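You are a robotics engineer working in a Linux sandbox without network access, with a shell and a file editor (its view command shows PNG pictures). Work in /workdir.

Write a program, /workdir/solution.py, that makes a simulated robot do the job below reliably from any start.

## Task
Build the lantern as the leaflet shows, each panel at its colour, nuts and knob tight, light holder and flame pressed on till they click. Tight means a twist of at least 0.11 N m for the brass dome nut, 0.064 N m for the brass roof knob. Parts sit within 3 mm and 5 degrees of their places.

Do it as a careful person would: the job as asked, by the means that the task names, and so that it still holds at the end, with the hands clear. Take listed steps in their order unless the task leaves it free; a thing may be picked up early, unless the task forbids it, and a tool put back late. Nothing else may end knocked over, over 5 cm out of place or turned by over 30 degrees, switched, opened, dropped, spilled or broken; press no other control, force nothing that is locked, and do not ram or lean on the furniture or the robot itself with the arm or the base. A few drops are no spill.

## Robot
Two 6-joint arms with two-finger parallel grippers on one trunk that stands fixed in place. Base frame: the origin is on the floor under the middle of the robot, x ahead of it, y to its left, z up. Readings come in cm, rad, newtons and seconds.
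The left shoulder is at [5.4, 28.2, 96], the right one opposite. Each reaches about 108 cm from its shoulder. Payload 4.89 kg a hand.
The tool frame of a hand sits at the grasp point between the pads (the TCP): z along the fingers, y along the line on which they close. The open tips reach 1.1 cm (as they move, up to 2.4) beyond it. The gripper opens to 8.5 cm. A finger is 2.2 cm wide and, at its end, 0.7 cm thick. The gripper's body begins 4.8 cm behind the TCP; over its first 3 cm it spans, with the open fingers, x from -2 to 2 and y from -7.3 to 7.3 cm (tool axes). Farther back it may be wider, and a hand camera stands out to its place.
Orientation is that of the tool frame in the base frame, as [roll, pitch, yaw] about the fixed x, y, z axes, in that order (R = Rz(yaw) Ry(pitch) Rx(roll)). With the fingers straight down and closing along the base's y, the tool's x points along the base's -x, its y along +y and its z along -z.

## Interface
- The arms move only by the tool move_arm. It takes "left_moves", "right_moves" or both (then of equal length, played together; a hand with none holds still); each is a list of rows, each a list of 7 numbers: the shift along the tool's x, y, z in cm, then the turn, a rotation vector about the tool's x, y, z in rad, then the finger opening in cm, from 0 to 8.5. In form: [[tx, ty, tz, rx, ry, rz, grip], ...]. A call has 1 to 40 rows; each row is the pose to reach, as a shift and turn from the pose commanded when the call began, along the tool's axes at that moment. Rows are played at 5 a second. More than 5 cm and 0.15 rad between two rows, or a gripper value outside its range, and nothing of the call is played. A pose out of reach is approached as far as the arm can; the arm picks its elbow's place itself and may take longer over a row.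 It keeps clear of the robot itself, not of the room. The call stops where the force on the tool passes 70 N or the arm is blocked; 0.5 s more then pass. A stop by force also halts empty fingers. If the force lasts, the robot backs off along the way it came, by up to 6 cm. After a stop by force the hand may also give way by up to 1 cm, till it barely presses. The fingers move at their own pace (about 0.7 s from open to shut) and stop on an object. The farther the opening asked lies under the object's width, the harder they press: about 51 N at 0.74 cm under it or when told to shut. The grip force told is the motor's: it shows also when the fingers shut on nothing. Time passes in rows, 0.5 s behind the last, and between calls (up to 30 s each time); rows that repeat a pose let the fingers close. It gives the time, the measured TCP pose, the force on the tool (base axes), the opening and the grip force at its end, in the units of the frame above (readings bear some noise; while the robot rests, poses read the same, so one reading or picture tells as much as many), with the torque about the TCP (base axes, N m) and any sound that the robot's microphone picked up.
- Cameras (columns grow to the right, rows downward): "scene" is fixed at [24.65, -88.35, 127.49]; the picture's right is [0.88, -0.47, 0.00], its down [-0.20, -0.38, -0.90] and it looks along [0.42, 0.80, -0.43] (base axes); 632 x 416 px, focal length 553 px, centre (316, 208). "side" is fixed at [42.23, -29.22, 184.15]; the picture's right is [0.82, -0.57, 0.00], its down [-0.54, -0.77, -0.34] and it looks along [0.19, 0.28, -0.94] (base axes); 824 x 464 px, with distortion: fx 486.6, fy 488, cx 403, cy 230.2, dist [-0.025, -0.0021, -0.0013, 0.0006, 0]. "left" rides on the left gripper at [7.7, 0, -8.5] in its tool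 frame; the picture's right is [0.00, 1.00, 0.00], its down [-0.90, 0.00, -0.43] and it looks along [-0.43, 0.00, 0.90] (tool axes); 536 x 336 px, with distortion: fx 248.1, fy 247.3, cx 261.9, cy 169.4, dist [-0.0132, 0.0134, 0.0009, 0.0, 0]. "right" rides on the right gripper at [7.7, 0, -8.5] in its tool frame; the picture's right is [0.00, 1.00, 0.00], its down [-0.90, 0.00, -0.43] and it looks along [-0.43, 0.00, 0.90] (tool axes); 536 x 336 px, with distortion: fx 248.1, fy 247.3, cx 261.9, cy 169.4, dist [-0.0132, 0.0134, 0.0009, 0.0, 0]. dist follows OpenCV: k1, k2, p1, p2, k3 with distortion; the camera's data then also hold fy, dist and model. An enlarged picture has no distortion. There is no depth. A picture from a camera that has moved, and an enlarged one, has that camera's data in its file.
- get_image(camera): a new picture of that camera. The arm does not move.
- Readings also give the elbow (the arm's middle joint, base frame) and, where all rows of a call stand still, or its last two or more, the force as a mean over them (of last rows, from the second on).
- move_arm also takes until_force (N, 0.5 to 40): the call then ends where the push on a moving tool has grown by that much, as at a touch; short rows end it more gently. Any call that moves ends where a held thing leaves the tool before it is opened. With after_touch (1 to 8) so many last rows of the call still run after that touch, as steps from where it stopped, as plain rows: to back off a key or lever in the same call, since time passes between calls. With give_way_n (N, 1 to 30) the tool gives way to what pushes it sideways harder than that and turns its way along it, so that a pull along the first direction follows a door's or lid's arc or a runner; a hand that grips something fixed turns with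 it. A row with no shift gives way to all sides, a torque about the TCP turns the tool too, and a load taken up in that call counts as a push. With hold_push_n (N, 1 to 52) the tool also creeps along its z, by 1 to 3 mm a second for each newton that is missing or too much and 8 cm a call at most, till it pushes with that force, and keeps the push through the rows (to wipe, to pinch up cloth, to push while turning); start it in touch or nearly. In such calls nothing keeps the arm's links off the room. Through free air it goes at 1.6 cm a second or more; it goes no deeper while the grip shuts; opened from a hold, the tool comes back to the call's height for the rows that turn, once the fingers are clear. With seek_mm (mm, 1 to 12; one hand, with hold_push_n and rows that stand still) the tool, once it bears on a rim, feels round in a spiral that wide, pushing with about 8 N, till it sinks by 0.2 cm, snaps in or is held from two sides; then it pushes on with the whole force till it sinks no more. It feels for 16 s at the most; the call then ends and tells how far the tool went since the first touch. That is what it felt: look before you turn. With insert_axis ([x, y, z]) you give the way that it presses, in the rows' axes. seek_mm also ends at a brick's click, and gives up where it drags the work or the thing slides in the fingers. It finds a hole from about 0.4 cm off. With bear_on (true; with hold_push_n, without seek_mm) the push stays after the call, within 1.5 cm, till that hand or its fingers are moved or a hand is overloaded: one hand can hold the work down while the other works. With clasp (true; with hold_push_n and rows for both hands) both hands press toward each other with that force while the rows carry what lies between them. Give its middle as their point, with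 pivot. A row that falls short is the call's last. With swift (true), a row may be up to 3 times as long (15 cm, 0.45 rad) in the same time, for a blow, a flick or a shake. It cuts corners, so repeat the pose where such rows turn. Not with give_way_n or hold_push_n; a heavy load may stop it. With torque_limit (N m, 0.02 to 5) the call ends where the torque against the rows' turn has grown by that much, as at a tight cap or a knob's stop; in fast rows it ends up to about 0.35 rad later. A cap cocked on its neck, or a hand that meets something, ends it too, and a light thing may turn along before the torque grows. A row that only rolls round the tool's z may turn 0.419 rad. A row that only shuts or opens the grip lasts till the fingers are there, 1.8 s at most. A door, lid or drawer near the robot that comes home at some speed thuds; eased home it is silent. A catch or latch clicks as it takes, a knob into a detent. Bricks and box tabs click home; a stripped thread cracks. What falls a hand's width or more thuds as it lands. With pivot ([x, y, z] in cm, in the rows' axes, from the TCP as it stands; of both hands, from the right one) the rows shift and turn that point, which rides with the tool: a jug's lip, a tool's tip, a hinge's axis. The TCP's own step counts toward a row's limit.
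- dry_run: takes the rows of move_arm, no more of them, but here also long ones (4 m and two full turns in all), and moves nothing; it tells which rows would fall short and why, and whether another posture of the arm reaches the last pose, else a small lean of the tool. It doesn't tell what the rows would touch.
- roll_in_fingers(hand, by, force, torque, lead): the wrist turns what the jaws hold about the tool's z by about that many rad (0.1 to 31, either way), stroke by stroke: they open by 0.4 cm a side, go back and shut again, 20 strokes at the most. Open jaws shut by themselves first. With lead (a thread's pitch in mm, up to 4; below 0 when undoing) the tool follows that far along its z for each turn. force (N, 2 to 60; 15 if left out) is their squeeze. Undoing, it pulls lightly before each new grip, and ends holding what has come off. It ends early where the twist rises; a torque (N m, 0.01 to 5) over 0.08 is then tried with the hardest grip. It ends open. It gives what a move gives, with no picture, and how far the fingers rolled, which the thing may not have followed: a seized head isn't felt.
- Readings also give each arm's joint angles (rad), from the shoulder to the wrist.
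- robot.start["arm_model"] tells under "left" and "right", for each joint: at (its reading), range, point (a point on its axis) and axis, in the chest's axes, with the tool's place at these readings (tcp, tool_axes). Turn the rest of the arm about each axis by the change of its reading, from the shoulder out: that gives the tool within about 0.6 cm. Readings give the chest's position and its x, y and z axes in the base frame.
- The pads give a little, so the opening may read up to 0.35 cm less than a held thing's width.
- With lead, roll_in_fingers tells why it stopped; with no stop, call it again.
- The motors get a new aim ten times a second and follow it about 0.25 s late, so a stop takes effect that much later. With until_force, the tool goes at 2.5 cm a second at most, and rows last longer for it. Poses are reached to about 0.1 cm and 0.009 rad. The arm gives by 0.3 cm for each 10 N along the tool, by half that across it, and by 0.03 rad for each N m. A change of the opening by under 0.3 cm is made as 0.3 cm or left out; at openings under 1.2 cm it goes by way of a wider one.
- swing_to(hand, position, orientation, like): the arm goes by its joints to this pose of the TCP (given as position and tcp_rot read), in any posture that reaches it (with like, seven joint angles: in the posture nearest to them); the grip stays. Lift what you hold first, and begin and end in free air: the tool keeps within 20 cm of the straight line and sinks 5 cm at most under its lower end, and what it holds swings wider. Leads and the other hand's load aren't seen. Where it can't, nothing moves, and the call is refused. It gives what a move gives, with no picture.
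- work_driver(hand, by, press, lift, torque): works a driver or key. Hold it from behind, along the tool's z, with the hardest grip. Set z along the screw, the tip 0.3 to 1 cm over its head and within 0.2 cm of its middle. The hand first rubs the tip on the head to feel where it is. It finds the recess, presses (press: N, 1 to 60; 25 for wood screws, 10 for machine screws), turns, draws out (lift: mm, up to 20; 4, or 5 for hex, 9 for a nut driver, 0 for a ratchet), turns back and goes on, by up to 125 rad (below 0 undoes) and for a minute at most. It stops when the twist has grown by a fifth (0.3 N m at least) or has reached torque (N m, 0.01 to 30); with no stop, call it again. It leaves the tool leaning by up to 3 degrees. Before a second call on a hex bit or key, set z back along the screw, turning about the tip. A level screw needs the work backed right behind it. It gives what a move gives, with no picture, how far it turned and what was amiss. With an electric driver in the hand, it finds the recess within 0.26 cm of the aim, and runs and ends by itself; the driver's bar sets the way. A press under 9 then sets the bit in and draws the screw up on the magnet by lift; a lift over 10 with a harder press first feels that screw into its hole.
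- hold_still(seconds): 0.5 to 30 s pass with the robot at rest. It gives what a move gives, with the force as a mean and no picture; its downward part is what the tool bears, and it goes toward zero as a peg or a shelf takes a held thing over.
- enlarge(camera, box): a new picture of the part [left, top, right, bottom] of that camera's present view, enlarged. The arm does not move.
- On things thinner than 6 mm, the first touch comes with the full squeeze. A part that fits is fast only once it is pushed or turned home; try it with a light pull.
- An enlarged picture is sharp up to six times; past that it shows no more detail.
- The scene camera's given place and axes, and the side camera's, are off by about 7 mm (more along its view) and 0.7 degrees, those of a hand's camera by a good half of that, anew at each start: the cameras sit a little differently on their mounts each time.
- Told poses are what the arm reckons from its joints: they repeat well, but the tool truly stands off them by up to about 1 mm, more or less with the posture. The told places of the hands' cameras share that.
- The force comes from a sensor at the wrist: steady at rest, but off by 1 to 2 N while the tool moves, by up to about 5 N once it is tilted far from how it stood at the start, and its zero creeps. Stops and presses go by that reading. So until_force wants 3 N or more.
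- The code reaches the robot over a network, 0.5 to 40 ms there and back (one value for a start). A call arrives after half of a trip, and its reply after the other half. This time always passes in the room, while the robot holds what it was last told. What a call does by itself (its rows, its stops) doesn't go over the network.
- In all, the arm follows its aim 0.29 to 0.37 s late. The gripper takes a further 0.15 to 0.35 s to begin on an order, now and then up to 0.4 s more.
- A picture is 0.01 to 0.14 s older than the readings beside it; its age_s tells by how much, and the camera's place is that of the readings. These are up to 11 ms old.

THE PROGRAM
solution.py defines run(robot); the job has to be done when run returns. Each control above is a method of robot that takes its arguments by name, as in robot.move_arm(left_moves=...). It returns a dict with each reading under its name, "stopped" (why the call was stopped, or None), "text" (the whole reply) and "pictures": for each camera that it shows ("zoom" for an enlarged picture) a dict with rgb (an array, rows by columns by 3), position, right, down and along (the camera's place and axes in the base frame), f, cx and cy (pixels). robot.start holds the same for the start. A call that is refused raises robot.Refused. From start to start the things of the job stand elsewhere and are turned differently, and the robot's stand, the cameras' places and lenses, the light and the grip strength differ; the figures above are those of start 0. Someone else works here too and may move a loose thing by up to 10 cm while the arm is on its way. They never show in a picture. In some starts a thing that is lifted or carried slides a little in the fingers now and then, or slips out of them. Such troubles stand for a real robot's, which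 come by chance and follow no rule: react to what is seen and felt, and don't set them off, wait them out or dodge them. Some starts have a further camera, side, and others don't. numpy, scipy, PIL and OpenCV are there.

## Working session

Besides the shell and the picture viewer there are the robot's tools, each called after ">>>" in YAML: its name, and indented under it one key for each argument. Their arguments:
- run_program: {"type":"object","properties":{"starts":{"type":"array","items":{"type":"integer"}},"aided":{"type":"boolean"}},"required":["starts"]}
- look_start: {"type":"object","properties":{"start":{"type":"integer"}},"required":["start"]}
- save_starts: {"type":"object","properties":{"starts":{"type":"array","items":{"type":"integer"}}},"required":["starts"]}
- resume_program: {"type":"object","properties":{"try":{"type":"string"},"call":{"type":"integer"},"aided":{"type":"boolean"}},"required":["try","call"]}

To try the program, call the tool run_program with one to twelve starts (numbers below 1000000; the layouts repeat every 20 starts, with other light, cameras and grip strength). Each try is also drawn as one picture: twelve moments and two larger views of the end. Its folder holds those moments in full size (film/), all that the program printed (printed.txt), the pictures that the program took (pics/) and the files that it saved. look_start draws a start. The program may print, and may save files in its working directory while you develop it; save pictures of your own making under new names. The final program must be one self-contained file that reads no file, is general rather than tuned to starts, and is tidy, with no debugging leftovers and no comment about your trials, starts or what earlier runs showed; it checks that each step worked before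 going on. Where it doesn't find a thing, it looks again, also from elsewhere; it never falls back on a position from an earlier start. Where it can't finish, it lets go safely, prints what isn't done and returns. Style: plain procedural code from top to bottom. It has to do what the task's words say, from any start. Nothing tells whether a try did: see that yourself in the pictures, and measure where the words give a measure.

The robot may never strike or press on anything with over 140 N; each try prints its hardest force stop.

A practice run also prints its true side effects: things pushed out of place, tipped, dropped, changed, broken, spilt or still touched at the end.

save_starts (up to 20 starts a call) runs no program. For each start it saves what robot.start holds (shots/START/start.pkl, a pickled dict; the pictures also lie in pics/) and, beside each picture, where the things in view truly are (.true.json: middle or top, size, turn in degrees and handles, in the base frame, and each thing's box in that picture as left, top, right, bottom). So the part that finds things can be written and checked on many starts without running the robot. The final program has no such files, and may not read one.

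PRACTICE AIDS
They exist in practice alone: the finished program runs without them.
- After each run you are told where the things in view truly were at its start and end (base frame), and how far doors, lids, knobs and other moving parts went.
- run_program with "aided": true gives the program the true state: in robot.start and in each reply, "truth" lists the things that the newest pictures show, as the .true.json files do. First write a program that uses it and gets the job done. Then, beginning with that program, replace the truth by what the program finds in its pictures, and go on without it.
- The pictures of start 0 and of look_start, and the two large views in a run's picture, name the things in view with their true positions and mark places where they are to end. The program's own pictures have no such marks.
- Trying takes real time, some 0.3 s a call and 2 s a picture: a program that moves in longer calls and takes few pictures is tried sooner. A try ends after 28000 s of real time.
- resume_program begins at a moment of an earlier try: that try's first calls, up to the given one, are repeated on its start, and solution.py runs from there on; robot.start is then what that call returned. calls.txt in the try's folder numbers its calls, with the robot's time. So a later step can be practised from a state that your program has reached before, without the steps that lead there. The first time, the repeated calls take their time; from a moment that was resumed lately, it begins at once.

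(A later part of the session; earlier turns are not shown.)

```bash
cd /workdir && cat src/handle.py
```

```text
# ---------------------------------------------------------------- getting about

BODY = [box((-5.4, 0), 3.0, (-11.7, -8.0)), box((0, 9.5), 1.7, (-11.3, -8.0)), box(3.8, 3.8, (-16.0, -10.0)),
        box(5.0, 5.0, (-30.0, -16.0))]  # the hand behind its knuckles, in tool axes
JOINT_RADIUS = 5.5
TABLE_SIDE = 60.0                       # the table's half-width
LOW = 5.0                               # a load this high over the trays clears all but the tall parts
OUTWARD = {'left': vec(0, 1, 0), 'right': vec(0, -1, 0)}


def hand_boxes(width):
    """Corners of boxes, in tool axes, that cover the hand at this opening; the two pads come first."""
    y, tip = width / 2, tip_reach(width)
    finger = box(1.15, (y, y + 0.9), (tip - 3.9, tip)), box(1.8, (y, y + 3.0), (-4.8, tip - 3.6))
    return np.array([piece * (1, side, 1) for piece in finger for side in (1, -1)] + [box(2.0, 6.5 + 0.1 * width, (-10.0, -4.8))] + BODY)


def filled(pieces):
    """Points all through the boxes round these pieces."""
    grids = [np.meshgrid(*[np.linspace(low, high, int((high - low) / 1.3) + 2) for low, high in zip(piece.min(0), piece.max(0))])
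             for piece in pieces]
    return np.concatenate([np.stack(grid, -1).reshape(-1, 3) for grid in grids])


def obstacles():
    """Points on the leaflet, the lantern and the tall loose parts."""
    leaflet = [S['leaflet'] + (z / 2, y, z) for y in range(-22, 23, 2) for z in range(0, 28, 2)]
    return np.concatenate([leaflet, apply(S['base'], filled(RIM + RODS + S['built'])), *S['things'].values()])


def box_gap(boxes, points):
    gaps = np.maximum(0, np.maximum(boxes.min(1)[:, None] - points, points - boxes.max(1)[:, None]))
    return float(np.sqrt((gaps ** 2).sum(2).min()))


def hand_gap(G, width, points):
    """How far a hand with its tool at G stays from these points."""
    return box_gap(hand_boxes(width), apply(inv(G), points))


def clearance(hand, G, width, points):
    """How far hand and wrist stay from these points, from what stands beside the table and, the pads apart, from its top."""
    joints = posture(hand, G)[3]
    beside = np.maximum(TABLE_SIDE - np.abs(joints[:, 1] - S['leaflet'][1]), joints[:, 2] - TABLE - 14).min()
    wrist = min(np.linalg.norm(points - joints[:, None], axis=2).min(), joints[:, 2].min() - TRAY, beside) - JOINT_RADIUS
    return min(hand_gap(G, width, points), wrist, apply(G, hand_boxes(width)[2:])[..., 2].min() - TRAY)


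def within_reach(hand, T):
    """T with the fingers tipped away from the shoulder as far as it takes to get there."""
    axis = np.cross(level(bearing(T[:3, 3] - S['shoulder', hand])), UP)
    tipped = [shifted(T, np.r_[0, 0, 0, a * axis]) for a in np.arange(0, 0.9, 0.05)]
    return next((M for M in tipped if posture(hand, M)[0] > 0.6), tipped[-1])


def skyline():
    return TABLE + max(piece[:, 2].max() for piece in RODS + S['built'])


def safe_height(hand, T):
    """The TCP height at which the hand, turned like T, and its load pass over everything."""
    lowest_point = (np.r_[hand_boxes(0.0), hand_boxes(8.5)] @ T[2, :3]).min() - 1.3
    if S['held', hand]:
        kind, H = S['held', hand]
        lowest_point = min(lowest_point, lowest(kind, T @ H) - T[2, 3] - 3.0)
    return skyline() - lowest_point


def above(hand, T, height=0.0):
    """A pose over T in which the hand and its load clear everything."""
    M = T
    for _ in range(2):
        height = max(T[2, 3], height, safe_height(hand, M))
        M = within_reach(hand, at_height(T, height))
    return M


def keep_low(hand, T):
    """Takes a load toward T close over the table, where it has not far to fall, while the way is clear. True if it gets there."""
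    (kind, H), start, tall, base = S['held', hand], S['aim', hand], obstacles(), S['base'][:3, 3]
    if lowest(kind, start @ H) > TRAY + LOW + 1.5:
        return False
    direct = norm((T[:3, 3] - base)[:2]) > 9 and lowest(kind, T @ H) < TRAY + LOW + 1.5
    stop = T[:3, 3] if direct else base + (-3, np.copysign(16.5, start[1, 3] - base[1]), 0)
    legs = [raised(G, TRAY + LOW - lowest(kind, G @ H)) for G in (start, frame(stop, start[:3, :3]), frame(stop, T[:3, :3]))]
    way = []
    for A, B in zip([legs[0]] + legs, legs):
        poses = between(hand, A, B, 1.5, 0.14)
        clear = [reachable(hand, G) and lowest(kind, G @ H) > TRAY + LOW - 2 and clearance(hand, G, opening(hand), tall) > 1.5
                 and box_gap(corners_of(kind)[None], apply(inv(G @ H), tall)) > 2.0 for G in poses]
        way += poses[:(clear + [False]).index(False)][-1:]
        if not all(clear):
            direct = False
            break
    if way:
        go(hand, *way)
    return direct


def travel(hand, T, grip=None, alone=True):
    """Up, across and down to T. Unless the hands are to meet, the other one gets out of the way first."""
    if alone:
        park(OTHER[hand])
    if not (S['held', hand] and keep_low(hand, T)):
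        start = S['aim', hand]
        height = max(safe_height(hand, M) for M in [start] + between(hand, start, T, 200, 0.3))
        if start[2, 3] < height - 0.2:
            go(hand, above(hand, start, height))
        go(hand, above(hand, T, height), grip=grip)
    if norm(S['aim', hand] - T) > 0.01:
        go(hand, T)


def park(hand):
    """Takes a hand to its own side; with a load it stays over the table."""
    place = S['leaflet'] - (14, 0, 0) + 34 * OUTWARD[hand] if S['held', hand] else vec(50, 0, 0) + 49 * OUTWARD[hand]
    home = within_reach(hand, at_height(down(place), 108))
    if norm(S['aim', hand] - home) > 0.5:
        travel(hand, home, alone=False)


def lower(hand, distance, limit=4.0, step=0.3, way=-UP):
    """Goes straight down, or along way, until something is felt. Returns how much of the distance is left."""
    goal = S['aim', hand][:3, 3] + distance * way
    for _ in range(int(np.ceil(distance / step / 40))):
        start = S['aim', hand]
        left = (goal - start[:3, 3]) @ way
        shifts = np.linspace(0, left, int(abs(left) / step) + 2)[1:41]
        if play(hand, [frame(d * way) @ start for d in shifts], until_force=limit)['stopped']:
            break
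    return float((goal - tcp(hand)[:3, 3]) @ way)


def settle(hand, T, tolerance=0.04):
    """Works off what the hand, or the foot of its load, is left beside where the pose T would have it."""
    point = S['held', hand][1][:3, 3] if S['held', hand] else np.zeros(3)
    for _ in range(5):
        miss = (apply(T, point) - apply(tcp(hand), point)) * (1, 1, 0)
        if norm(miss) < tolerance:
            break
        there = frame(miss) @ S['aim', hand]
        play(hand, [raised(there, 0.2), there])


def ease(hand):
    """Lifts the hand until it no longer presses."""
    for _ in range(4):
        if force(hand)[2] > 2.5:
            play(hand, [raised(S['aim', hand], 0.03 * force(hand)[2])] * 2)
    S['aim', hand] = frame(tcp(hand)[:3, 3], S['aim', hand][:3, :3])


def set_fingers(hand, width):
    S['grip', hand] = min(8.5, width)
    play(hand, [S['aim', hand]] * 3)


def let_go(hand, spare=1.2):
    if S['held', hand]:
        part_with(hand)
    set_fingers(hand, opening(hand) + spare)


# ---------------------------------------------------------------- looking for things

# Expected errors of a pose, and how far the edges are sought in each round when it is only roughly known.
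FIRM, LOOSE, ASKEW = (0.3, 0.3, 0.15, 0.01, 0.01, 0.03), (0.6, 0.6, 0.5, 0.06, 0.06, 0.25), (0.6, 0.6, 0.6, 0.3, 0.3, 0.3)
COARSE = (0.8, 0.6, 0.4, 0.25, 0.15, 0.08, 0.05)
LOOK_ALIKES = ('flame', 'nut', 'knob')
# Where the hands look from: x and y from where the base stood, and the height.
LOOKOUTS = {'right': [(-8, -27, 104), (-17, -36, 106), (2, -32, 100), (-14, -6, 106), (-14, 20, 104), (-10, -52, 106)],
            'left': [(-13, 32, 110), (-20, 22, 110), (-4, 34, 104), (-18, 44, 108), (-12, 6, 106)]}
SPACES = {'right': [(-14, -30, 106), (-10, -48, 106), (-14, 4, 106)], 'left': [(-12, 6, 106), (-16, 20, 108)]}


def lookout(hand, place):
    return within_reach(hand, down(S['leaflet'] * (1, 1, 0) - (14.5, 0, 0) + place))


def lookouts(kind):
    """Hands and tool poses from which to survey the table, beginning where this part is laid out."""
    if 'leaflet' not in S:
        return [('right', down(p)) for p in ((62, -14, 110), (72, -20, 104), (58, -30, 112), (62, 0, 108))]
    hands = ('left', 'right') if kind in ('post', *SIDES) else ('right', 'left')
    return [(hand, lookout(hand, place)) for hand in hands for place in LOOKOUTS[hand]]


def hand_for(p):
    """The hand that is to look closely at this place: the right one, unless the left gets there more easily."""
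    slack = {hand: posture(hand, down(p + 8 * UP))[0] for hand in OTHER}
    return 'right' if slack['right'] > min(2.0, slack['left']) else 'left'


def alike(kind):
    return LOOK_ALIKES if kind in LOOK_ALIKES else (kind,)


def is_loose(kind, T):
    """False for parts of the lantern, drawings on the leaflet, places out of reach, and where nothing would bear a part."""
    if 'leaflet' not in S:
        return True
    p, high = middle(kind, T), lowest(kind, T) - TABLE
    if np.abs(apply(inv(S['base']), p)[:2]).max() < 7:
        borne = high > 1.3 or size_of(kind) > 5
    else:
        borne = -0.8 < high < 3.4 and abs(p[1] - S['leaflet'][1]) < TABLE_SIDE - 2
    on_leaflet = p[0] > S['leaflet'][0] + (4.0 if kind in SIDES else -1.0) and abs(p[1] - S['leaflet'][1]) < 24
    built = any(norm(p - middle(other, S['base'] @ P)) < 1.8 for other, P in S['done'] if other in alike(kind))
    return borne and not (on_leaflet or built) and posture(hand_for(p), down(p))[0] > -12


def take_stock(view, kinds):
    """Notes where tall parts stand, as the hands have to keep clear of them."""
    for kind in kinds:
        found = detect(view, kind, STANDING[kind], on_level(view, view['centre'], GROUND), 24)
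        for n, T in enumerate([T for score, T in found if score > (0.6 if kind == 'roof' else 0.45) and is_loose(kind, T)][:4 if kind == 'post' else 1]):
            S['things'][kind, n] = apply(T, filled([corners_of(kind)]))


def strike_off(kind, T):
    """Forgets where a part stood that is about to be taken; of a post, the pin that it stood on remains."""
    for (other, n), points in list(S['things'].items()):
        if other == kind and (kind != 'post' or norm(points.mean(0) - middle(kind, T)) < 2.5):
            del S['things'][kind, n]
            if kind == 'post':
                S['things']['pin', n] = vec(*points.mean(0)[:2], TRAY) + box(0.4, 0.4, (0, 2))


def survey(hand, T):
    """A wide view from this pose."""
    travel(hand, T, grip=None if S['held', hand] else 8.5)
    view = look(hand)
    S.setdefault(('grey', hand), table_grey([view]))
    if hand == 'right' and ('roof', 0) in S['things']:
        take_stock(view, ['roof'])
    return view


def likely(view, kind, centre, radius, least):
    """The few poses round centre in which the view seems most to show the part. After trouble it may lie anyhow, also on the lantern."""
    fallen = (S['attempt'] > 0 or least < 0.4) and 'leaflet' in S
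    rests = [T for group in (STANDING, LYING, FALLEN, ON_EDGE, PROPPED)[:5 if fallen else 2] for T in group.get(kind, [])]
    areas = [(vec(*centre[:2], GROUND), radius, 3)]
    if fallen and norm((S['base'][:3, 3] - centre)[:2]) < radius + 5:
        areas += [(apply(S['base'], z * UP), 4, 1) for z in (BASE_FLOOR, 4.2, FRAME_TOP)]
    found = []
    for place, reach, count in areas:
        hits = [(score - 0.1 * norm((middle(kind, T) - centre)[:2]) / radius, T)
                for score, T in detect(view, kind, rests, place, reach) if score > least and is_loose(kind, T)]
        found += sorted(hits, key=lambda hit: -hit[0])[:count]
    return [T for _, T in sorted(found, key=lambda hit: -hit[0])]


def spot(kind, least):
    """Yields likely poses of a loose part: first near where it was last, then wherever a hand's camera can see."""
    if S['last'] is not None:
        last, p = S['last'], middle(kind, S['last'])
        hand = hand_for(p)
        if lowest(kind, last) < TRAY + 2.5:
            yield last
        for yaw in (0.0, 1.6, -1.6):
            T = above(hand, down(p, bearing(p - S['shoulder', hand]) + yaw), skyline() + 9)
            yield from likely(survey(hand, T), kind, p, 13, least)
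        yield last
    for hand, T in lookouts(kind):
        view = survey(hand, T)
        yield from likely(view, kind, on_level(view, view['centre'], GROUND), 26, least)


def identify(kind, guess, half, views):
    """The rest of the part, within half of the guess, that suits these views best. Returns how sure that is, and the pose."""
    floor, found = vec(*middle(kind, guess)[:2], lowest(kind, guess)), [(0.0, kind, guess)]
    for other in alike(kind):
        ways = [(FALLEN, LOOSE)] if kind in LOOK_ALIKES else [(rests, ASKEW) for rests in (STANDING, FALLEN, ON_EDGE, PROPPED)]
        for rests, spread in [(STANDING, LOOSE), (LYING, ASKEW)] + ways:
            for _, T in match(views, other, rests[other], floor, half)[:1 + (rests is PROPPED)] if other in rests else ():
                share, T = measure(other, T, views, spread, COARSE)
                usual = (0.04 if kind in LOOK_ALIKES else 0.1) * (rests is STANDING and spread is LOOSE)
                found.append(((share + agreement(other, T, views) + usual) * (share > 0.25), other, T))
    quality, other, T = max(found, key=lambda f: f[0])
    if kind == 'post':
        T = turned_over(kind, T) if T[2, 2] < 0 else T
        T = measure(kind, by_notches(T, views), views, LOOSE)[1] if T[2, 2] > 0.85 else T
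    if kind == 'nut' and T[2, 2] > 0.9 and shows_bore(T, views):
        T = measure(kind, turned_over(kind, T), views, LOOSE)[1]
    if norm(T[:3, 2] - UP) * min(size_of(kind), 7) < (0.5 if kind in SIDES or kind in LOOK_ALIKES else 0.25):
        T = frame(middle(kind, T) - middle(kind, flatten(T))) @ flatten(T)
    return quality * (other == kind), by_strip(kind, T, views) if kind in SIDES and (S['attempt'] or T[2, 2] < 0.97) else T


def examine(kind, guess, half):
    """Measures a part, which is within half of the guess, from close by. Returns how sure that is, its pose and the views."""
    p = middle(kind, guess)
    hand, views = hand_for(p), []
    for yaw in (QUARTER, 0.0):
        travel(hand, above(hand, down(p, yaw)), grip=None if S['held', hand] else 8.5)
        views.append(look(hand, p, size_of(kind) + half))
    return *identify(kind, guess, half, views), views


def locate(kind):
    """Finds a loose part. Returns its pose and close views of it."""
    for least, enough in ((0.45, 0.9), (0.32, 0.75)):
        tried, best = [], (enough, None, None)
        for guess in spot(kind, least):
            if all(norm(middle(kind, guess) - p) > 1.0 for p in tried):
                tried.append(middle(kind, guess))
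                quality, T, views = examine(kind, guess, max(2.2, 0.6 * size_of(kind)))
                quality -= 0.1 * sum(norm(G[:3, 3] - middle(kind, T)) < size_of(kind) + 3 for G in S['failed'][1:])
< truncated lines 312-527 >
...@ G for t in (0, 0.5, 1)], 2.0, tall)
            if hand:
                S['failed'].append(frame(shift) @ G)
                travel(hand, raised(G, 3.0), grip=2.0)
                push = max(1.0, 5 + force(hand)[2])
                if lower(hand, 3.8, 3.0, 0.25) < 1.6:
                    play(hand, [frame(t * shift) @ S['aim', hand] for t in np.linspace(-0.3, 1, 30).clip(0)], hold_push_n=push)
                    S['last'] = frame(shift) @ T
                return True
    return False


def nudge(kind, T):
    """Pushes a part that the fingers cannot get round aside with their tips, rather to where there is more room."""
    p, tall, options = middle(kind, T), obstacles(), []
    turns = bearing(S['base'][:3, 0]) + np.arange(24) * np.pi / 12
    for way in map(level, turns[::2]):
        behind = vec(*p[:2], lowest(kind, T) + 0.15) + (((apply(T, corners_of(kind)) - p) @ way).min() - 1.5) * way
        space = box_gap(corners_of(kind)[None], apply(inv(T), tall - 2.5 * way))
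        cost = sum(norm(apply(G, 2.4 * UP) - behind) < 1.5 for G in S['failed']) - min(space, 4) - 3 * way[0] * (p[0] < S['leaflet'][0] - 25)
        options += [(cost + abs(lean), tips_at(behind + 1.1 * abs(np.sin(lean)) * UP, yaw, lean, 0), way)
                    for yaw in turns for lean in (0, 0.4, -0.4, 0.8, -0.8)]
    for _, G, way in sorted(options, key=lambda option: option[0]):
        hand = hand_with_room([frame(d * way) @ G for d in (0, 0.8, 1.6)], 0.0, tall)
        if hand:
            S['failed'].append(G)
            travel(hand, raised(G, 3.0), grip=0.0)
            if lower(hand, 3.4, 3.0, 0.25) < 1.2:
                go(hand, raised(S['aim', hand], 0.1))
                lower(hand, 2.8, way=way)
            return True
    return False


def take(kind, T, views, goals):
    """Grips a part that was just measured, with whichever hand suits, and lifts it a little."""
    strike_off(kind, T)
    S['last'] = T
    choice, flat = choose_grip(kind, T, views, goals), kind in SIDES and abs(T[2, 0]) > 0.85
    shift = (choice is None or (len(S['failed']) + 1) % (3 if flat else 4) == 0) and not (kind in ('post', *SIDES) and T[2, 2] > 0.97)
    if shift and (drag(kind, T, views) if flat else nudge(kind, T)) or choice is None:
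        raise Trouble('the %s lies where no hand can take it' % kind)
    hand, T, G, width, gap = choice
    S['failed'].append(G)
    out, pads = way_out(G), apply(G, np.concatenate(hand_boxes(gap)[:2]))
    rest = 0.8 + (apply(T, corners_of(kind)) @ out).max() - (pads @ out).min()
    travel(hand, above(hand, frame(rest * out) @ G), grip=gap)
    S['around'] = [] if is_ready(hand, kind, inv(G) @ T, goals) or kind in SIDES else [(look(hand), middle(kind, T), (kind, T))]
    go(hand, frame(rest * out) @ G)
    sight = [look(hand, apply(G, (0, 0, 2)), min(size_of(kind), 5) + 1)]
    share, now = measure(kind, T, sight, FIRM)
    if share < 0.25 or norm(now[:3, 3] - T[:3, 3]) > 0.5:
        raise Trouble('the %s is no longer where it was seen' % kind)
    now = measure(kind, now, views + sight * 2, FIRM, (0.2, 0.15, 0.08, 0.05))[1]
    deeper = 0.45 if pads[:, 2].min() < lowest(kind, T) + 0.15 and kind != 'frame' else 0.0      # then the tips feel for the top
    T, G = (frame(middle(kind, now) - middle(kind, T)) @ M for M in (T, G))
    settle(hand, frame(rest * out) @ G, 0.06)
    short = lower(hand, (S['aim', hand] - G)[:3, 3] @ out + deeper, 3.0, 0.2 if deeper else 0.35, -out)
    if short > deeper + max(0.0, lowest(kind, T) - pads[:, 2].min()) + min(0.15 + 0.15 * len(S['failed']), 0.7):
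        raise Trouble('something is in the way of the fingers at the %s' % kind)
    if deeper or short > 0.15:
        go(hand, raised(S['aim', hand], 0.1))
    if width == PANEL_WIDTH:
        T, G = straddle(hand, kind, T)
    close_on(hand, kind, T, G, width)
    if lower(hand, 3.0, 4.0 if kind in LOOK_ALIKES else 25.0, 0.5, UP) > 1.5:
        let_go(hand)
        raise Trouble('the %s is stuck' % kind)
    S['failed'].pop()


def check_hold(hand, least=0.3):
    """Measures how the load sits in the fingers now; it may have slid down or tipped in them. Of a panel, only the edge would show."""
    kind, H = S['held', hand]
    if opening(hand) < S['width', hand] - 0.25 or is_slack(hand, kind):
        raise Trouble('the %s slipped out of the fingers' % part_with(hand))
    if kind in SIDES:
        return H
    view = look(hand, middle(kind, tcp(hand) @ H), size_of(kind) + 1.0, past_load=False)
    pivot = frame((0, 0, 1.5), rot([0, np.arctan2(-tcp(hand)[2, 0], -tcp(hand)[2, 2]), 0]))      # its z is the way that things slide

    def refit(slide, tip, spread, reaches, bonus):
        def sits(x):
            return pivot @ shifted(frame(slide * UP, rot([0, tip, 0])), x) @ inv(pivot) @ H

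        x, share = fit(MODELS[kind], lambda x, view: inv(eye(view)) @ view['tool'] @ sits(x), spread, [view], reaches)
        return share + bonus, share, sits(x * (1, 0, 1, 1, 1, 1))      # the pads keep it centred

    slides = np.arange(0, min(3.0, size_of(kind)), 0.7)
    tries = [refit(0, 0, (0.005, 0.15, 0.04, 0.005, 0.012, 0.02), COARSE[3:], 0.12)]
    if tries[0][1] < 0.75:
        tries += [refit(slide, 0, (0.005, 0.15, 0.5, 0.005, 0.012, 0.02), COARSE[1:], 0) for slide in slides]
    if max(share for _, share, _ in tries) < 0.4:
        tries += [refit(slide, tip, (0.05, 0.15, 0.5, 0.005, 0.15, 0.02), COARSE[1:], -0.1) for slide in slides[::2] for tip in (0, 0.15, -0.15)]
    _, share, now = max(tries, key=lambda t: t[0])
    if share < least:
        raise Trouble('the %s does not sit in the fingers as it should' % kind)
    S['held', hand] = kind, now if share > 0.3 else H
    return S['held', hand][1]


def bring(hand, T, least=0.3):
    """Lowers the load to 2.5 over the pose T, looking how it sits. Returns the tool pose that would put it at T."""
    go(hand, raised(T @ inv(check_hold(hand, least)), 2.5))
    G = T @ inv(check_hold(hand, least))
    go(hand, raised(G, 2.5))
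    return G


def ways_to_set_down(kind, H):
    """Costs and orientations of the tool that stand the load up, or else lay it down with its head to the robot."""
    angle = np.arctan2(H[0, 2], -H[2, 2])
    upright, flat = (np.clip(a, -MOST_LEAN, MOST_LEAN) for a in (-angle, np.copysign(QUARTER, angle) - angle))
    leans = [(0.0, -angle)] * int(abs(angle) < MOST_LEAN or kind == 'post') + [(4.0, flat), (7.0, flat / 2)]
    if kind in SIDE_GRIPS and MOST_LEAN < abs(angle) < MOST_LEAN + SIDE_GRIPS[kind][2] + 0.12:
        leans.append((0.3, upright))
    if abs(H[1, 2]) > 0.9:              # held by its ends
        leans = [(4.0, 0.0)]
    turns = [(cost, down((0, 0, 0), yaw, lean)) for cost, lean in leans for yaw in np.arange(-np.pi, np.pi, np.pi / 10)]
    return [(cost + (G @ H)[0, 2] * (cost > 1) + 0.1 * abs(bearing(-G[:3, 0])), G) for cost, G in turns]


def open_spaces(hand):
    """Yields wide views, with a point to begin at and the part that is gone from them: first the one from over where the load lay."""
    if S['around']:
        yield S['around'].pop()
    for place in SPACES[hand]:
        yield survey(hand, lookout(hand, place)), lookout(hand, place)[:3, 3], None


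def free_place(hand):
    """A pose in which the load rests on a bare piece of top, back from the table's edge, that the right hand can get at."""
    (kind, H), tall, best = S['held', hand], obstacles(), (np.inf, None)
    ways = ways_to_set_down(kind, H)
    for view, point, gone in open_spaces(hand):
        centre = vec(*point[:2], TRAY)
        distance = room(view, centre, 30, gone)
        spots = ground(centre, 16, 1.0, TRAY).reshape(-1, 3)
        spots = spots[(spots[:, 0] > S['leaflet'][0] - 30.5) & (distance(spots) > 1.0)]
        options = []
        for cost, G in ways if len(spots) else ():
            G = frame(-vec(*middle(kind, G @ H)[:2], lowest(kind, G @ H))) @ G
            load, body = apply(G @ H, filled([corners_of(kind)])), apply(G, filled(hand_boxes(opening(hand) + 1.2)))
            if apply(G, hand_boxes(opening(hand) + 1.2)[2:])[..., 2].min() < 0:
                continue
            bare = np.min([distance(spots + (*xy, 0)) - margin for points, margin in ((load, 3.5), (body[body[:, 2] < 3.5], 0.8))
                           for xy in np.unique(np.round(points[:, :2]), axis=0)], 0)
            costs = cost + 1.5 * np.maximum(0, -bare) - 0.2 * np.minimum(bare, 2) + 0.02 * np.linalg.norm(spots - centre, axis=1) \
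                + 0.06 * np.maximum(0, S['leaflet'][0] - 23 - spots[:, 0])
            options += [(c, frame(p) @ G, p) for c, p in zip(costs, spots)]
        for cost, G, p in sorted(options, key=lambda option: option[0]):
            if cost > best[0]:
                break
            if reachable(hand, G, raised(G, 10), spare=1.0) and reachable('right', down(p + 11 * UP), spare=2.5) and \
                    np.linalg.norm((tall - p)[:, :2], axis=1).min() > 5 and clearance(hand, raised(G, 1), opening(hand) + 1.2, tall) > 1.0:
                best = cost, G @ H
        if best[0] < 1.5 + min(cost for cost, _ in ways):
            break
    if best[1] is None:
        raise Trouble('there is no free place to put the %s' % kind)
    return best[1]


def set_down(hand):
    """Puts the load on a free place, upright if the grip allows."""
    kind = S['held', hand][0]
    check_hold(hand, 0)
    T = free_place(hand)
    travel(hand, raised(T @ inv(S['held', hand][1]), LOW))
    bring(hand, T, 0)
    lower(hand, 5.0, 3.0, 0.25)
    let_go(hand)
    go(hand, raised(S['aim', hand] @ frame((0, 0, -5.0 if kind == 'post' else -3.5)), 0.5))


def meeting(giver, goals):
    """Where the other hand can take over a panel. Returns the panel's pose, the grip on it and tool poses to see its faces from."""
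    (kind, H), taker, tall = S['held', giver], OTHER[giver], obstacles()
    giving = apply(inv(H), filled(hand_boxes(opening(giver) + 0.5)))
    grips = sorted(((cost + detour(taker, kind, inv(G), 0.3, goals) + sum(norm(G - other) < 1.0 for other in S['failed']), G)
                    for cost, G in face_grips() if hand_gap(G, 2.4, giving) > 0.3), key=lambda grip: grip[0])
    swings = [np.zeros(3)] + [a * level(b) for a in (0.3, 0.6, 0.9) for b in np.arange(8) * np.pi / 4]
    places = [(0.03 * back + 0.04 * up, vec(S['leaflet'][0] - back, S['base'][1, 3] + 14.5, skyline() + up)) for back in (19, 23, 27) for up in (2, 5, 9)]
    options = []
    for cost, grip in grips[:4]:
        for swing in swings:
            for yaw in np.arange(12) * np.pi / 6:
                P = frame(R=rot(swing)) @ down((0, 0, 0), yaw) @ inv(grip)
                gives, takes = (P @ inv(H))[:3, 2], (P @ grip)[:3, 2]
                strain = 1.5 * norm(swing) + 2 * max(0, gives[2] + 0.4) + (gives - takes) @ OUTWARD[giver] - 0.3 * gives[0]
                options += [(cost + strain + extra, frame(p - middle(kind, P)) @ P, grip) for extra, p in places]
    for _, P, grip in sorted(options, key=lambda option: option[0]):
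        own, G = [P @ inv(H) @ frame((0, 0, -d)) for d in (0, 10)], P @ grip
        if not (reachable(giver, *own, spare=1.0) and reachable(taker, G, G @ frame((0, 0, -7)), spare=1.0)):
            continue
        other = apply(P, giving)
        sights = [V for V in (G @ frame((0, 0, -7), rz(a)) for a in (QUARTER, -QUARTER))
                  if V[:3, 0] @ own[0][:3, 2] > -0.5 and reachable(taker, V) and abs(posture(taker, V)[2] - posture(taker, G)[2]) < 2
                  and clearance(taker, V, 2.4, other) > 1.5]
        if sights and min(clearance(giver, M, opening(giver), tall) for M in own) > 2 and min(clearance(taker, M, 2.4, tall) for M in [G] + sights) > 2:
            return P, grip, sights
    raise Trouble('the hands cannot meet to pass the %s panel' % kind)


def hand_over(giver, goals, anyway=True):
    """Shows a panel to the other hand, which takes it over unless it may as well stay where it is."""
    kind, H, taker = S['held', giver][0], check_hold(giver), OTHER[giver]
    T, grip, sights = meeting(giver, goals)
    near = T @ grip @ frame((0, 0, -7))
    aside = frame(22 * OUTWARD[taker]) @ near
    S['failed'].append(grip)
    travel(giver, T @ inv(H))
    travel(taker, aside, grip=2.4, alone=False)
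    T, views = tcp(giver) @ check_hold(giver), []
    try:
        go(taker, near)
        for V in sights + [near]:
            go(taker, V)
            views.append(look(taker, middle(kind, T), 7.5))
            views[-1]['fingers'] += [apply(inv(eye(views[-1])) @ tcp(giver), piece) for piece in finger_shapes(opening(giver))]
        pads = frame(apply(tcp(giver), (0, 0, 1.5)), tcp(giver)[:3, :3])
        for tips in ((0,), (0.2, -0.2, 0.4, -0.4)):
            guesses = [raised(pads @ frame(R=rot([0, tip, 0])) @ inv(pads) @ T, -slide) for tip in tips for slide in (0, 1, 2, 3)]
            share, P = max((measure(kind, guess, views, ASKEW, COARSE) for guess in guesses), key=lambda m: m[0])
            if share > 0.6:
                break
        if share < 0.35:
            raise Trouble('the %s panel is not in the %s hand as it should be' % (kind, giver))
        righted = by_strip(kind, P, views)
        S['held', giver] = kind, inv(tcp(giver)) @ righted
        if righted is not P or is_ready(giver, *S['held', giver], goals) and not anyway:
            S['failed'].pop()
            return
        if hand_gap(P @ grip, 2.4, apply(tcp(giver), filled(hand_boxes(opening(giver))))) < 0.1:
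            raise Trouble('the %s panel has slid in the fingers' % kind)
        go(taker, P @ grip @ frame((0, 0, -5.5)))
        if lower(taker, 5.5, way=(P @ grip)[:3, 2]) > 1.0:
            raise Trouble('something is in the way of the fingers at the %s panel' % kind)
        close_on(taker, kind, P, P @ grip, 0.3)
        S['failed'].pop()
        let_go(giver, 2.0)
        if S['width', giver] > 7:       # the jaws open no wider, so the panel is drawn out of them lengthwise
            lower(taker, 8.0, 30.0, 0.5, P[:3, 2] * np.sign(grip[2, 3] - PANEL_HEIGHT / 2))
    finally:
        if S['held', taker]:
            go(giver, S['aim', giver] @ frame((0, 0, -10)))
            park(giver)
        else:
            set_fingers(taker, 2.4)
            go(taker, near, aside)


def carrier():
    return next((hand for hand in OTHER if S['held', hand]), None)


def fetch(kind, goals):
    """Gets a part into a hand so that it can be brought to one of the goals. After trouble it is looked at, or now and then gripped anew."""
    anew = carrier() and (S['attempt'] % 3 == 0 or kind in SIDES)
    for _ in range(8):
        hand = carrier()
        if not hand:
            take(kind, *locate(kind), goals)
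        elif is_ready(hand, *S['held', hand], goals) and not anew:
            return
        elif kind in SIDES:
            hand_over(hand, goals, S['attempt'] % 3 == 0)
        else:
            set_down(hand)
        anew = False
    raise Trouble('the %s does not come to sit right in the hand' % kind)
```

```bash
cd /workdir && sed -n 308,530p src/handle.py
```

```text
            if all(norm(middle(kind, guess) - p) > 1.0 for p in tried):
                tried.append(middle(kind, guess))
                quality, T, views = examine(kind, guess, max(2.2, 0.6 * size_of(kind)))
                quality -= 0.1 * sum(norm(G[:3, 3] - middle(kind, T)) < size_of(kind) + 3 for G in S['failed'][1:])
                if quality > best[0] and is_loose(kind, T):
                    best = quality, T, views
                if best[0] > 1.1:
                    break
        if best[1] is not None:
            return best[1:]
    raise Trouble('the %s is not to be found' % kind)


def calibrate(hand, kind, floor=None):
    """Finds how the hand's camera really sits, from views all round of one part, which may stand at a known height. Returns its pose."""
    for guess in spot(kind, 0.4):
        target = middle(kind, guess)
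        ahead = bearing(target - S['shoulder', hand])
        views = []
        for yaw, lean in ((1.5, 0), (1.2, 0.4), (0, 0.45), (-1.2, 0.4), (-1.5, 0), (0, 0)):
            T = down(target, ahead + yaw, lean)
            T[:3, 3] -= T[:3, 2] * (safe_height(hand, T) + 0.5 - target[2]) / np.cos(lean)
            travel(hand, within_reach(hand, T))
            views.append(look(hand, target, size_of(kind) + 0.5))
        matches = match(views[-1:], kind, STANDING[kind], vec(*target[:2], guess[2, 3]), 2.0)
        start = at_height(matches[0][1] if matches else guess, floor or GROUND)
        x, share = fit(MODELS[kind], lambda x, view: inv(view['told'] @ shifted(np.eye(4), x)) @ shifted(start, np.r_[x[6:9], 0, 0, x[9]]),
                       [0.4] * 3 + [0.01] * 3 + [1.0, 1.0, 0.002 if floor else 0.4, 0.15], views, (1.4, 1.2, 1.0, 0.8, 0.6, 0.4, 0.25, 0.15, 0.1, 0.06))
        if share > 0.5:
            S['fix', hand] = shifted(np.eye(4), x)
            return shifted(start, np.r_[x[6:9], 0, 0, x[9]])
    raise Trouble('the %s is not to be found' % kind)


# ---------------------------------------------------------------- choosing a grip

# Where a standing part is gripped: its width there, and the height of the fingertips over its foot.
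GRIPS = {'holder': (4.5, 0.3), 'light': (3.8, 1.0), 'flame': (1.28, 0.3), 'post': (2.2, 7.8), 'frame': (3.81, -0.2),
         'nut': (1.75, 0.3), 'roof': (2.36, 2.9), 'knob': (2.2, 0.6)}
# A part on its side: its width, how far from its foot it is gripped, and the tilt from which it rights itself when stood up.
SIDE_GRIPS = {'flame': (1.28, 0.8, 0.2), 'nut': (1.75, 1.1, 0.25), 'knob': (2.2, 1.7, 0.05), 'light': (3.8, 1.4, 0.5),
              'post': (2.2, 9.5, 0.0), 'roof': (7.38, 0.9, 0.7)}
# A panel by its faces: the lean of the fingers in its plane, and how far aside and how high their tips are.
FACE_GRIPS = [(0, 0, 7.9), (0.3, -1.2, 8.0), (0.6, -2.3, 8.1), (0, 1.8, 9.0), (0, 0, 9.8), (1.05, 2.0, 5.5), (0.9, 2.0, 5.5), (1.2, 2.0, 5.5),
              (QUARTER, 2.0, 5.0), (2.1, 2.0, 4.5), (2.6, 1.5, 3.6), (np.pi, 0, 4.0), (np.pi, 0, 2.2), (0.6, 1.5, 8.0)]
BESIDE_PANEL = np.concatenate([filled([box(1.1, (3.9, 6.1), (0, POST_HEIGHT)), box(0.3, (4.7, 5.3), (0, ROD_TOP - BASE_FLOOR))]) * (1, side, 1)
                               for side in (1, -1)])                    # its posts and their rods, in a panel's frame
MOST_LEAN = 1.05                        # beyond this the hand's body would touch the table
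PANEL_WIDTH = 8.6                       # a little more than the jaws open by themselves


def tips_at(p, yaw, lean, width):
    """The tool pose that puts the middle of the fingertips at p."""
    return down(p, yaw, lean) @ frame((0, 0, -tip_reach(width)))


def face_grips():
    """Costs and tool poses, in a panel's frame, of the grips on its faces."""
    return [(0.08 * n, tips_at((0, -side * y, z), camera * side * QUARTER, camera * lean, 0.3))
            for n, (lean, y, z) in enumerate(FACE_GRIPS) for side in ((1, -1) if y else (1,)) for camera in (1, -1)]


def edge_grips(kind, T):
    """Costs and tool poses that put one fingertip on the top beside a flat panel, and the other just over it."""
    floor, grips = TABLE if lowest(kind, T) < TABLE + 3 else lowest(kind, T), []
    for side, along in ((side, along) for side in (1, -1) for along in (0, -3, 3)):
        near, far = (apply(T, (0, side * y, PANEL_HEIGHT / 2 + along)) for y in (PANEL_WIDTH / 2, -PANEL_WIDTH / 2))
        across, tilt = level(bearing(far - near)), np.arcsin(np.clip((far[2] + 0.65 - floor) / 8.5, 0.08, 0.6))
        R = rot(tilt * np.cross(across, UP))
        centre = vec(*near[:2], floor) - 0.5 * across + R @ (4.25 * across)
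        grips += [(2 * tilt + 0.3 * abs(near[2] - floor) + 0.1 * abs(along), frame(centre, R) @ tips_at((0, 0, 0), bearing(across) + a, 0, 8.5))
                  for a in (QUARTER, -QUARTER)]
    return grips


def rubbing(T, G):
    """Tool poses that rub the lower fingertip against the flat panel at T, which spreads the jaws, and lay the other one down beyond it."""
    side = np.sign(G[2, 1])
    across, tilt = level(bearing(side * G[:3, 1])), np.arcsin(abs(G[2, 1]))
    tip = frame(apply(G, (0, -4.25 * side, tip_reach(8.5))))
    along = apply(inv(T), tip[:3, 3])[2]
    near, far = sorted((apply(T, (0, y, along)) - tip[:3, 3] for y in (PANEL_WIDTH / 2, -PANEL_WIDTH / 2)), key=across.dot)
    way, turn = 1.0 + max(0.0, near[2]) * np.tan(tilt), tilt - np.arcsin(np.clip(far[2] - 0.3, 0, 5) / 8.5)
    return [shifted(tip, np.r_[(way + 1.3 * t) * across, turn * np.clip(1.6 * t - 0.5, 0, 1) * np.cross(UP, across)]) @ inv(tip) @ G
            for t in np.linspace(0, 1, 26)]


def side_grips(kind, T, yaw):
    """Ways to grip a part that has fallen with its foot toward yaw: leaning over its head to stand it up, or else just to move it."""
    (width, along, slack), tilt = SIDE_GRIPS[kind], float(np.arccos(np.clip(T[2, 2], -1, 1)))
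    P = frame(R=rz(yaw + np.pi) @ rot([0, tilt, 0]))
    P = frame(middle(kind, T) - middle(kind, P)) @ P
    best, p = np.clip(tilt - MOST_LEAN - slack, 0, 0.6), apply(P, along * UP)
    p[2] = max(lowest(kind, P) + 0.12, p[2] - 1.8)
    small = kind in LOOK_ALIKES and tilt < 2.8
    leans = [(lean, camera) for lean in {best, 0.0, 0.35, -0.35, 0.7, -0.6, 0.9, -0.9} for camera in (1, -1)]
    grips = [(2 * abs(skew) + 0.2 * abs(lean - best) + 1.2 * (tilt - lean > MOST_LEAN + slack + 0.01 or camera < 0 and kind != 'post'), P,
              tips_at(p + 1.1 * abs(np.sin(lean)) * UP, yaw + skew + np.pi * (camera < 0), camera * lean, width), width)
             for lean, camera in leans for skew in (0, 0.15, -0.15) + (0.4, -0.4, 0.7, -0.7) * small]
    length, p = np.ptp(corners_of(kind)[:, 2]), vec(*middle(kind, P)[:2], p[2])
    return grips + [(2.2 + 0.3 * abs(lean), P, tips_at(p + 1.1 * abs(np.sin(lean)) * UP, yaw + camera * QUARTER, lean, length), length)
                    for lean, camera in leans if small]                 # by its ends


def ways_to_grip(kind, T):
    """The ways to close the fingers on a part at rest: (cost, the part's pose, the tool's pose, the width gripped)."""
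    if kind in SIDES:
        by_faces = [(cost, T, T @ G, 0.3) for cost, G in face_grips()] if abs(T[2, 0]) < 0.92 else []
        return by_faces + [(cost + 2, T, G, PANEL_WIDTH) for cost, G in edge_grips(kind, T) if abs(T[2, 0]) > 0.85]
    if T[2, 2] < 0.85 and kind in SIDE_GRIPS:
        ends = [T, turned_over(kind, T)] if kind == 'post' and T[2, 2] < 0.15 else [T]
        return [grip for P in ends for turn in (np.arange(12) * np.pi / 6 if P[2, 2] < -0.97 else [0])
                for grip in side_grips(kind, P, bearing(-P[:3, 2]) + turn)]
    width, height = GRIPS[kind]
    if kind == 'frame':
        return [(0.0, T, T @ tips_at(5.1 * level(a) + height * UP, a + b, 0, width), width) for a in SIDES.values() for b in (QUARTER, -QUARTER)]
    yaws = SIDES.values() if kind in ('post', 'roof') else np.arange(24) * np.pi / 12
    return [(abs(lean), T, T @ tips_at((height + 0.9 * abs(lean)) * UP, a, lean, width), width) for a in yaws for lean in (0, 0.4, -0.4, 0.75, -0.75)]


def is_ready(hand, kind, H, goals):
    """Whether a part that sits in this hand at H can be brought straight to one of the goals. The left hand sets only panels."""
    if kind in SIDES:
        suits = H[2, 2] < -0.8 and hand_gap(inv(H), 1.5, BESIDE_PANEL) > 0.1
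    else:
        slid = kind in LOOK_ALIKES and apply(inv(H), tip_reach(1.5) * UP)[2] > GRIPS[kind][1] + 0.6
        suits = hand == 'right' and H[2, 2] < -0.95 and not slid
    return suits and any(reachable(hand, raised(T @ inv(H), 2.5)) for T in goals)


def detour(hand, kind, H, width, goals):
    """The cost of the handling that is still needed with a part that sits in this hand at H."""
    if is_ready(hand, kind, H, goals):
        return 0.1 * min(abs(posture(hand, T @ inv(H))[2]) for T in goals)
    if kind in SIDES:
        giving = apply(inv(H), filled(hand_boxes(width)))
        return 1.5 if hand == 'left' and all(hand_gap(G, 2.4, giving) > 0.3 for _, G in face_grips()[:2]) else 3.5
    return 1.5 + 0.3 * (hand == 'left')


def way_out(G):
    """The direction from which the fingers come: from above, unless they close aslant."""
    return UP if abs(G[2, 1]) < 0.05 else -G[:3, 2]


def choose_grip(kind, T, views, goals):
    """The grip that leaves most room and least work. Returns the hand, the part's pose, the tool's, the width and the opening, or None."""
    floor, tall = lowest(kind, T), obstacles()
    rooms = [room(view, vec(*middle(kind, T)[:2], floor + 0.6), size_of(kind) + 4, (kind, T)) for view in views]
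    options = [(cost + detour(hand, kind, inv(G) @ P, width, goals) + 0.05 * abs(posture(hand, G)[2]) + 0.5 * max(0, G[:3, 2] @ OUTWARD[hand])
                + sum(norm(G - other) < 1.0 for other in S['failed']), hand, P, G, width)
               for cost, P, G, width in ways_to_grip(kind, T) for hand in OTHER if G[2, 2] < 0.05 and reachable(hand, G, frame(3 * way_out(G)) @ G)]
    least, best = np.inf, None
    for cost, hand, P, G, width in sorted(options, key=lambda option: option[0]):
        for spare in (1.4, 0.7) if cost < least else ():
            gap = min(8.5, width + spare)
            lows = [G] + (rubbing(P, G)[-1:] if width == PANEL_WIDTH else [])
            free = min(clearance(hand, frame(d * way_out(G)) @ M, gap, tall) for M in lows for d in (0, 3, 7, 11))
            tips = np.concatenate([apply(M, filled(hand_boxes(gap)[:2])) for M in lows])
            tips = tips[tips[:, 2] < floor + 1.8]
            bare = np.mean([np.clip(distance(tips).min(), -0.7, 0.7) for distance in rooms]) if len(tips) else 0.7
            total = cost + 0.4 * (1.4 - spare) + 0.7 - bare + 1.5 * max(0, 0.8 - free)
            if free > (0.3 if width == PANEL_WIDTH else 0.05) and total < least:
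                least, best = total, (hand, P, G, width, gap)
    return best


# ---------------------------------------------------------------- taking, handing over and putting down

def is_slack(hand, kind):
    """Whether the fingers press on nothing. The tea light is held too gently to tell."""
    return kind != 'light' and S['now'][hand + '_gripper_force'] < 2.0


def close_on(hand, kind, T, G, width):
    """Shuts the fingers on the part at T. The hand is near G, and the pads draw the part in line with them."""
    for squeeze in (8.2, 7.9, 7.6) if width == PANEL_WIDTH else [width - 0.14 if kind == 'light' else 0.0]:      # the tea light's shell is thin
        set_fingers(hand, squeeze)
        if S['now'][hand + '_gripper_force'] > 15:
            break
    if abs(opening(hand) - width) > (0.8 if width == PANEL_WIDTH else 0.27) or is_slack(hand, kind):
        raise Trouble('the fingers did not close on the %s' % kind)
    miss, H, tips = inv(tcp(hand)) @ G, inv(G) @ T, frame(tip_reach(width) * UP)
    if abs(H[1, 2]) < 0.9:
        H = tips @ frame(R=rot(np.arcsin(H[1, 2]) * unit(np.cross((0, 1, 0), H[:3, 2])))) @ inv(tips) @ H
    S['held', hand] = kind, frame(miss[:3, 3] * (1, 0, 1), rot(rotvec(miss[:3, :3]) * (0, 1, 0))) @ H
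    S['width', hand] = opening(hand)


def straddle(hand, kind, T):
    """Gets the fingers round a flat panel's edges. Returns the poses of the panel and the tool."""
    poses = rubbing(T, S['aim', hand])
    go(hand, poses[0], step=0.2)
    play(hand, poses[:1] * 8 + poses, hold_push_n=max(1.0, 6 + force(hand)[2]))
    G = tcp(hand)
    across = level(bearing(G[:3, 1]))
    return frame(((apply(G, tip_reach(8.5) * UP) - middle(kind, T)) @ across) * across) @ T, G


def hand_with_room(path, width, tall):
    """A hand that can follow these tool poses, coming down to the first and going up from the last, or None."""
    poses = path + [raised(G, d) for G in (path[0], path[-1]) for d in (4, 8, 12)]
    return next((hand for hand in ('right', 'left') if reachable(hand, *poses) and all(clearance(hand, G, width, tall) > 0.05 for G in poses)), None)


def drag(kind, T, views):
    """Draws a flat panel under the fingertips over bare top, toward the open table in front of the lantern."""
    p, tall, body = middle(kind, T), obstacles(), apply(T, filled([corners_of(kind)]))
    rooms = [room(view, p, 22, (kind, T)) for view in views + [look(views[0]['camera'])]]
    turns, options = bearing(S['base'][:3, 0]) + np.arange(24) * np.pi / 12, []
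    for shift in (d * level(a) for a in turns for d in (3.5, 7)):
        covered = [np.mean(np.max([distance(body + t * shift) for distance in rooms], 0) < 0.5) for t in (0.3, 0.7, 1.15)]
        cost = 10 * sum(covered) + max(0, 10 - np.linalg.norm(tall - p - shift - 7 * UP, axis=1).min()) \
            + 0.15 * norm(np.abs(p + shift - S['leaflet'] + (26.5, 0, 0))[:2] - (0, 13)) + max(0, S['leaflet'][0] - 28 - p[0] - shift[0])
        for q in apply(T, [(0, y, z) for y in (-2.8, 0, 2.8) for z in (2, 6, 10)]):
            tried = sum(norm(apply(G, 2.4 * UP) - q - shift) < 2.5 for G in S['failed'])
            options.append((cost + tried + 0.3 * norm(q - p - 3 * unit(shift)) + 0.7 * (q[2] - p[2]), q + 0.15 * UP, shift))
    for _, q, shift in sorted(options, key=lambda option: option[0])[:60]:
        for G in (tips_at(q + 1.1 * abs(np.sin(lean)) * UP, yaw, lean, 2.0) for lean in (0, 0.4, -0.4) for yaw in turns[::3]):
            hand = hand_with_room([frame(t * shift) @ G for t in (0, 0.5, 1)], 2.0, tall)
            if hand:
                S['failed'].append(frame(shift) @ G)
                travel(hand, raised(G, 3.0), grip=2.0)
```

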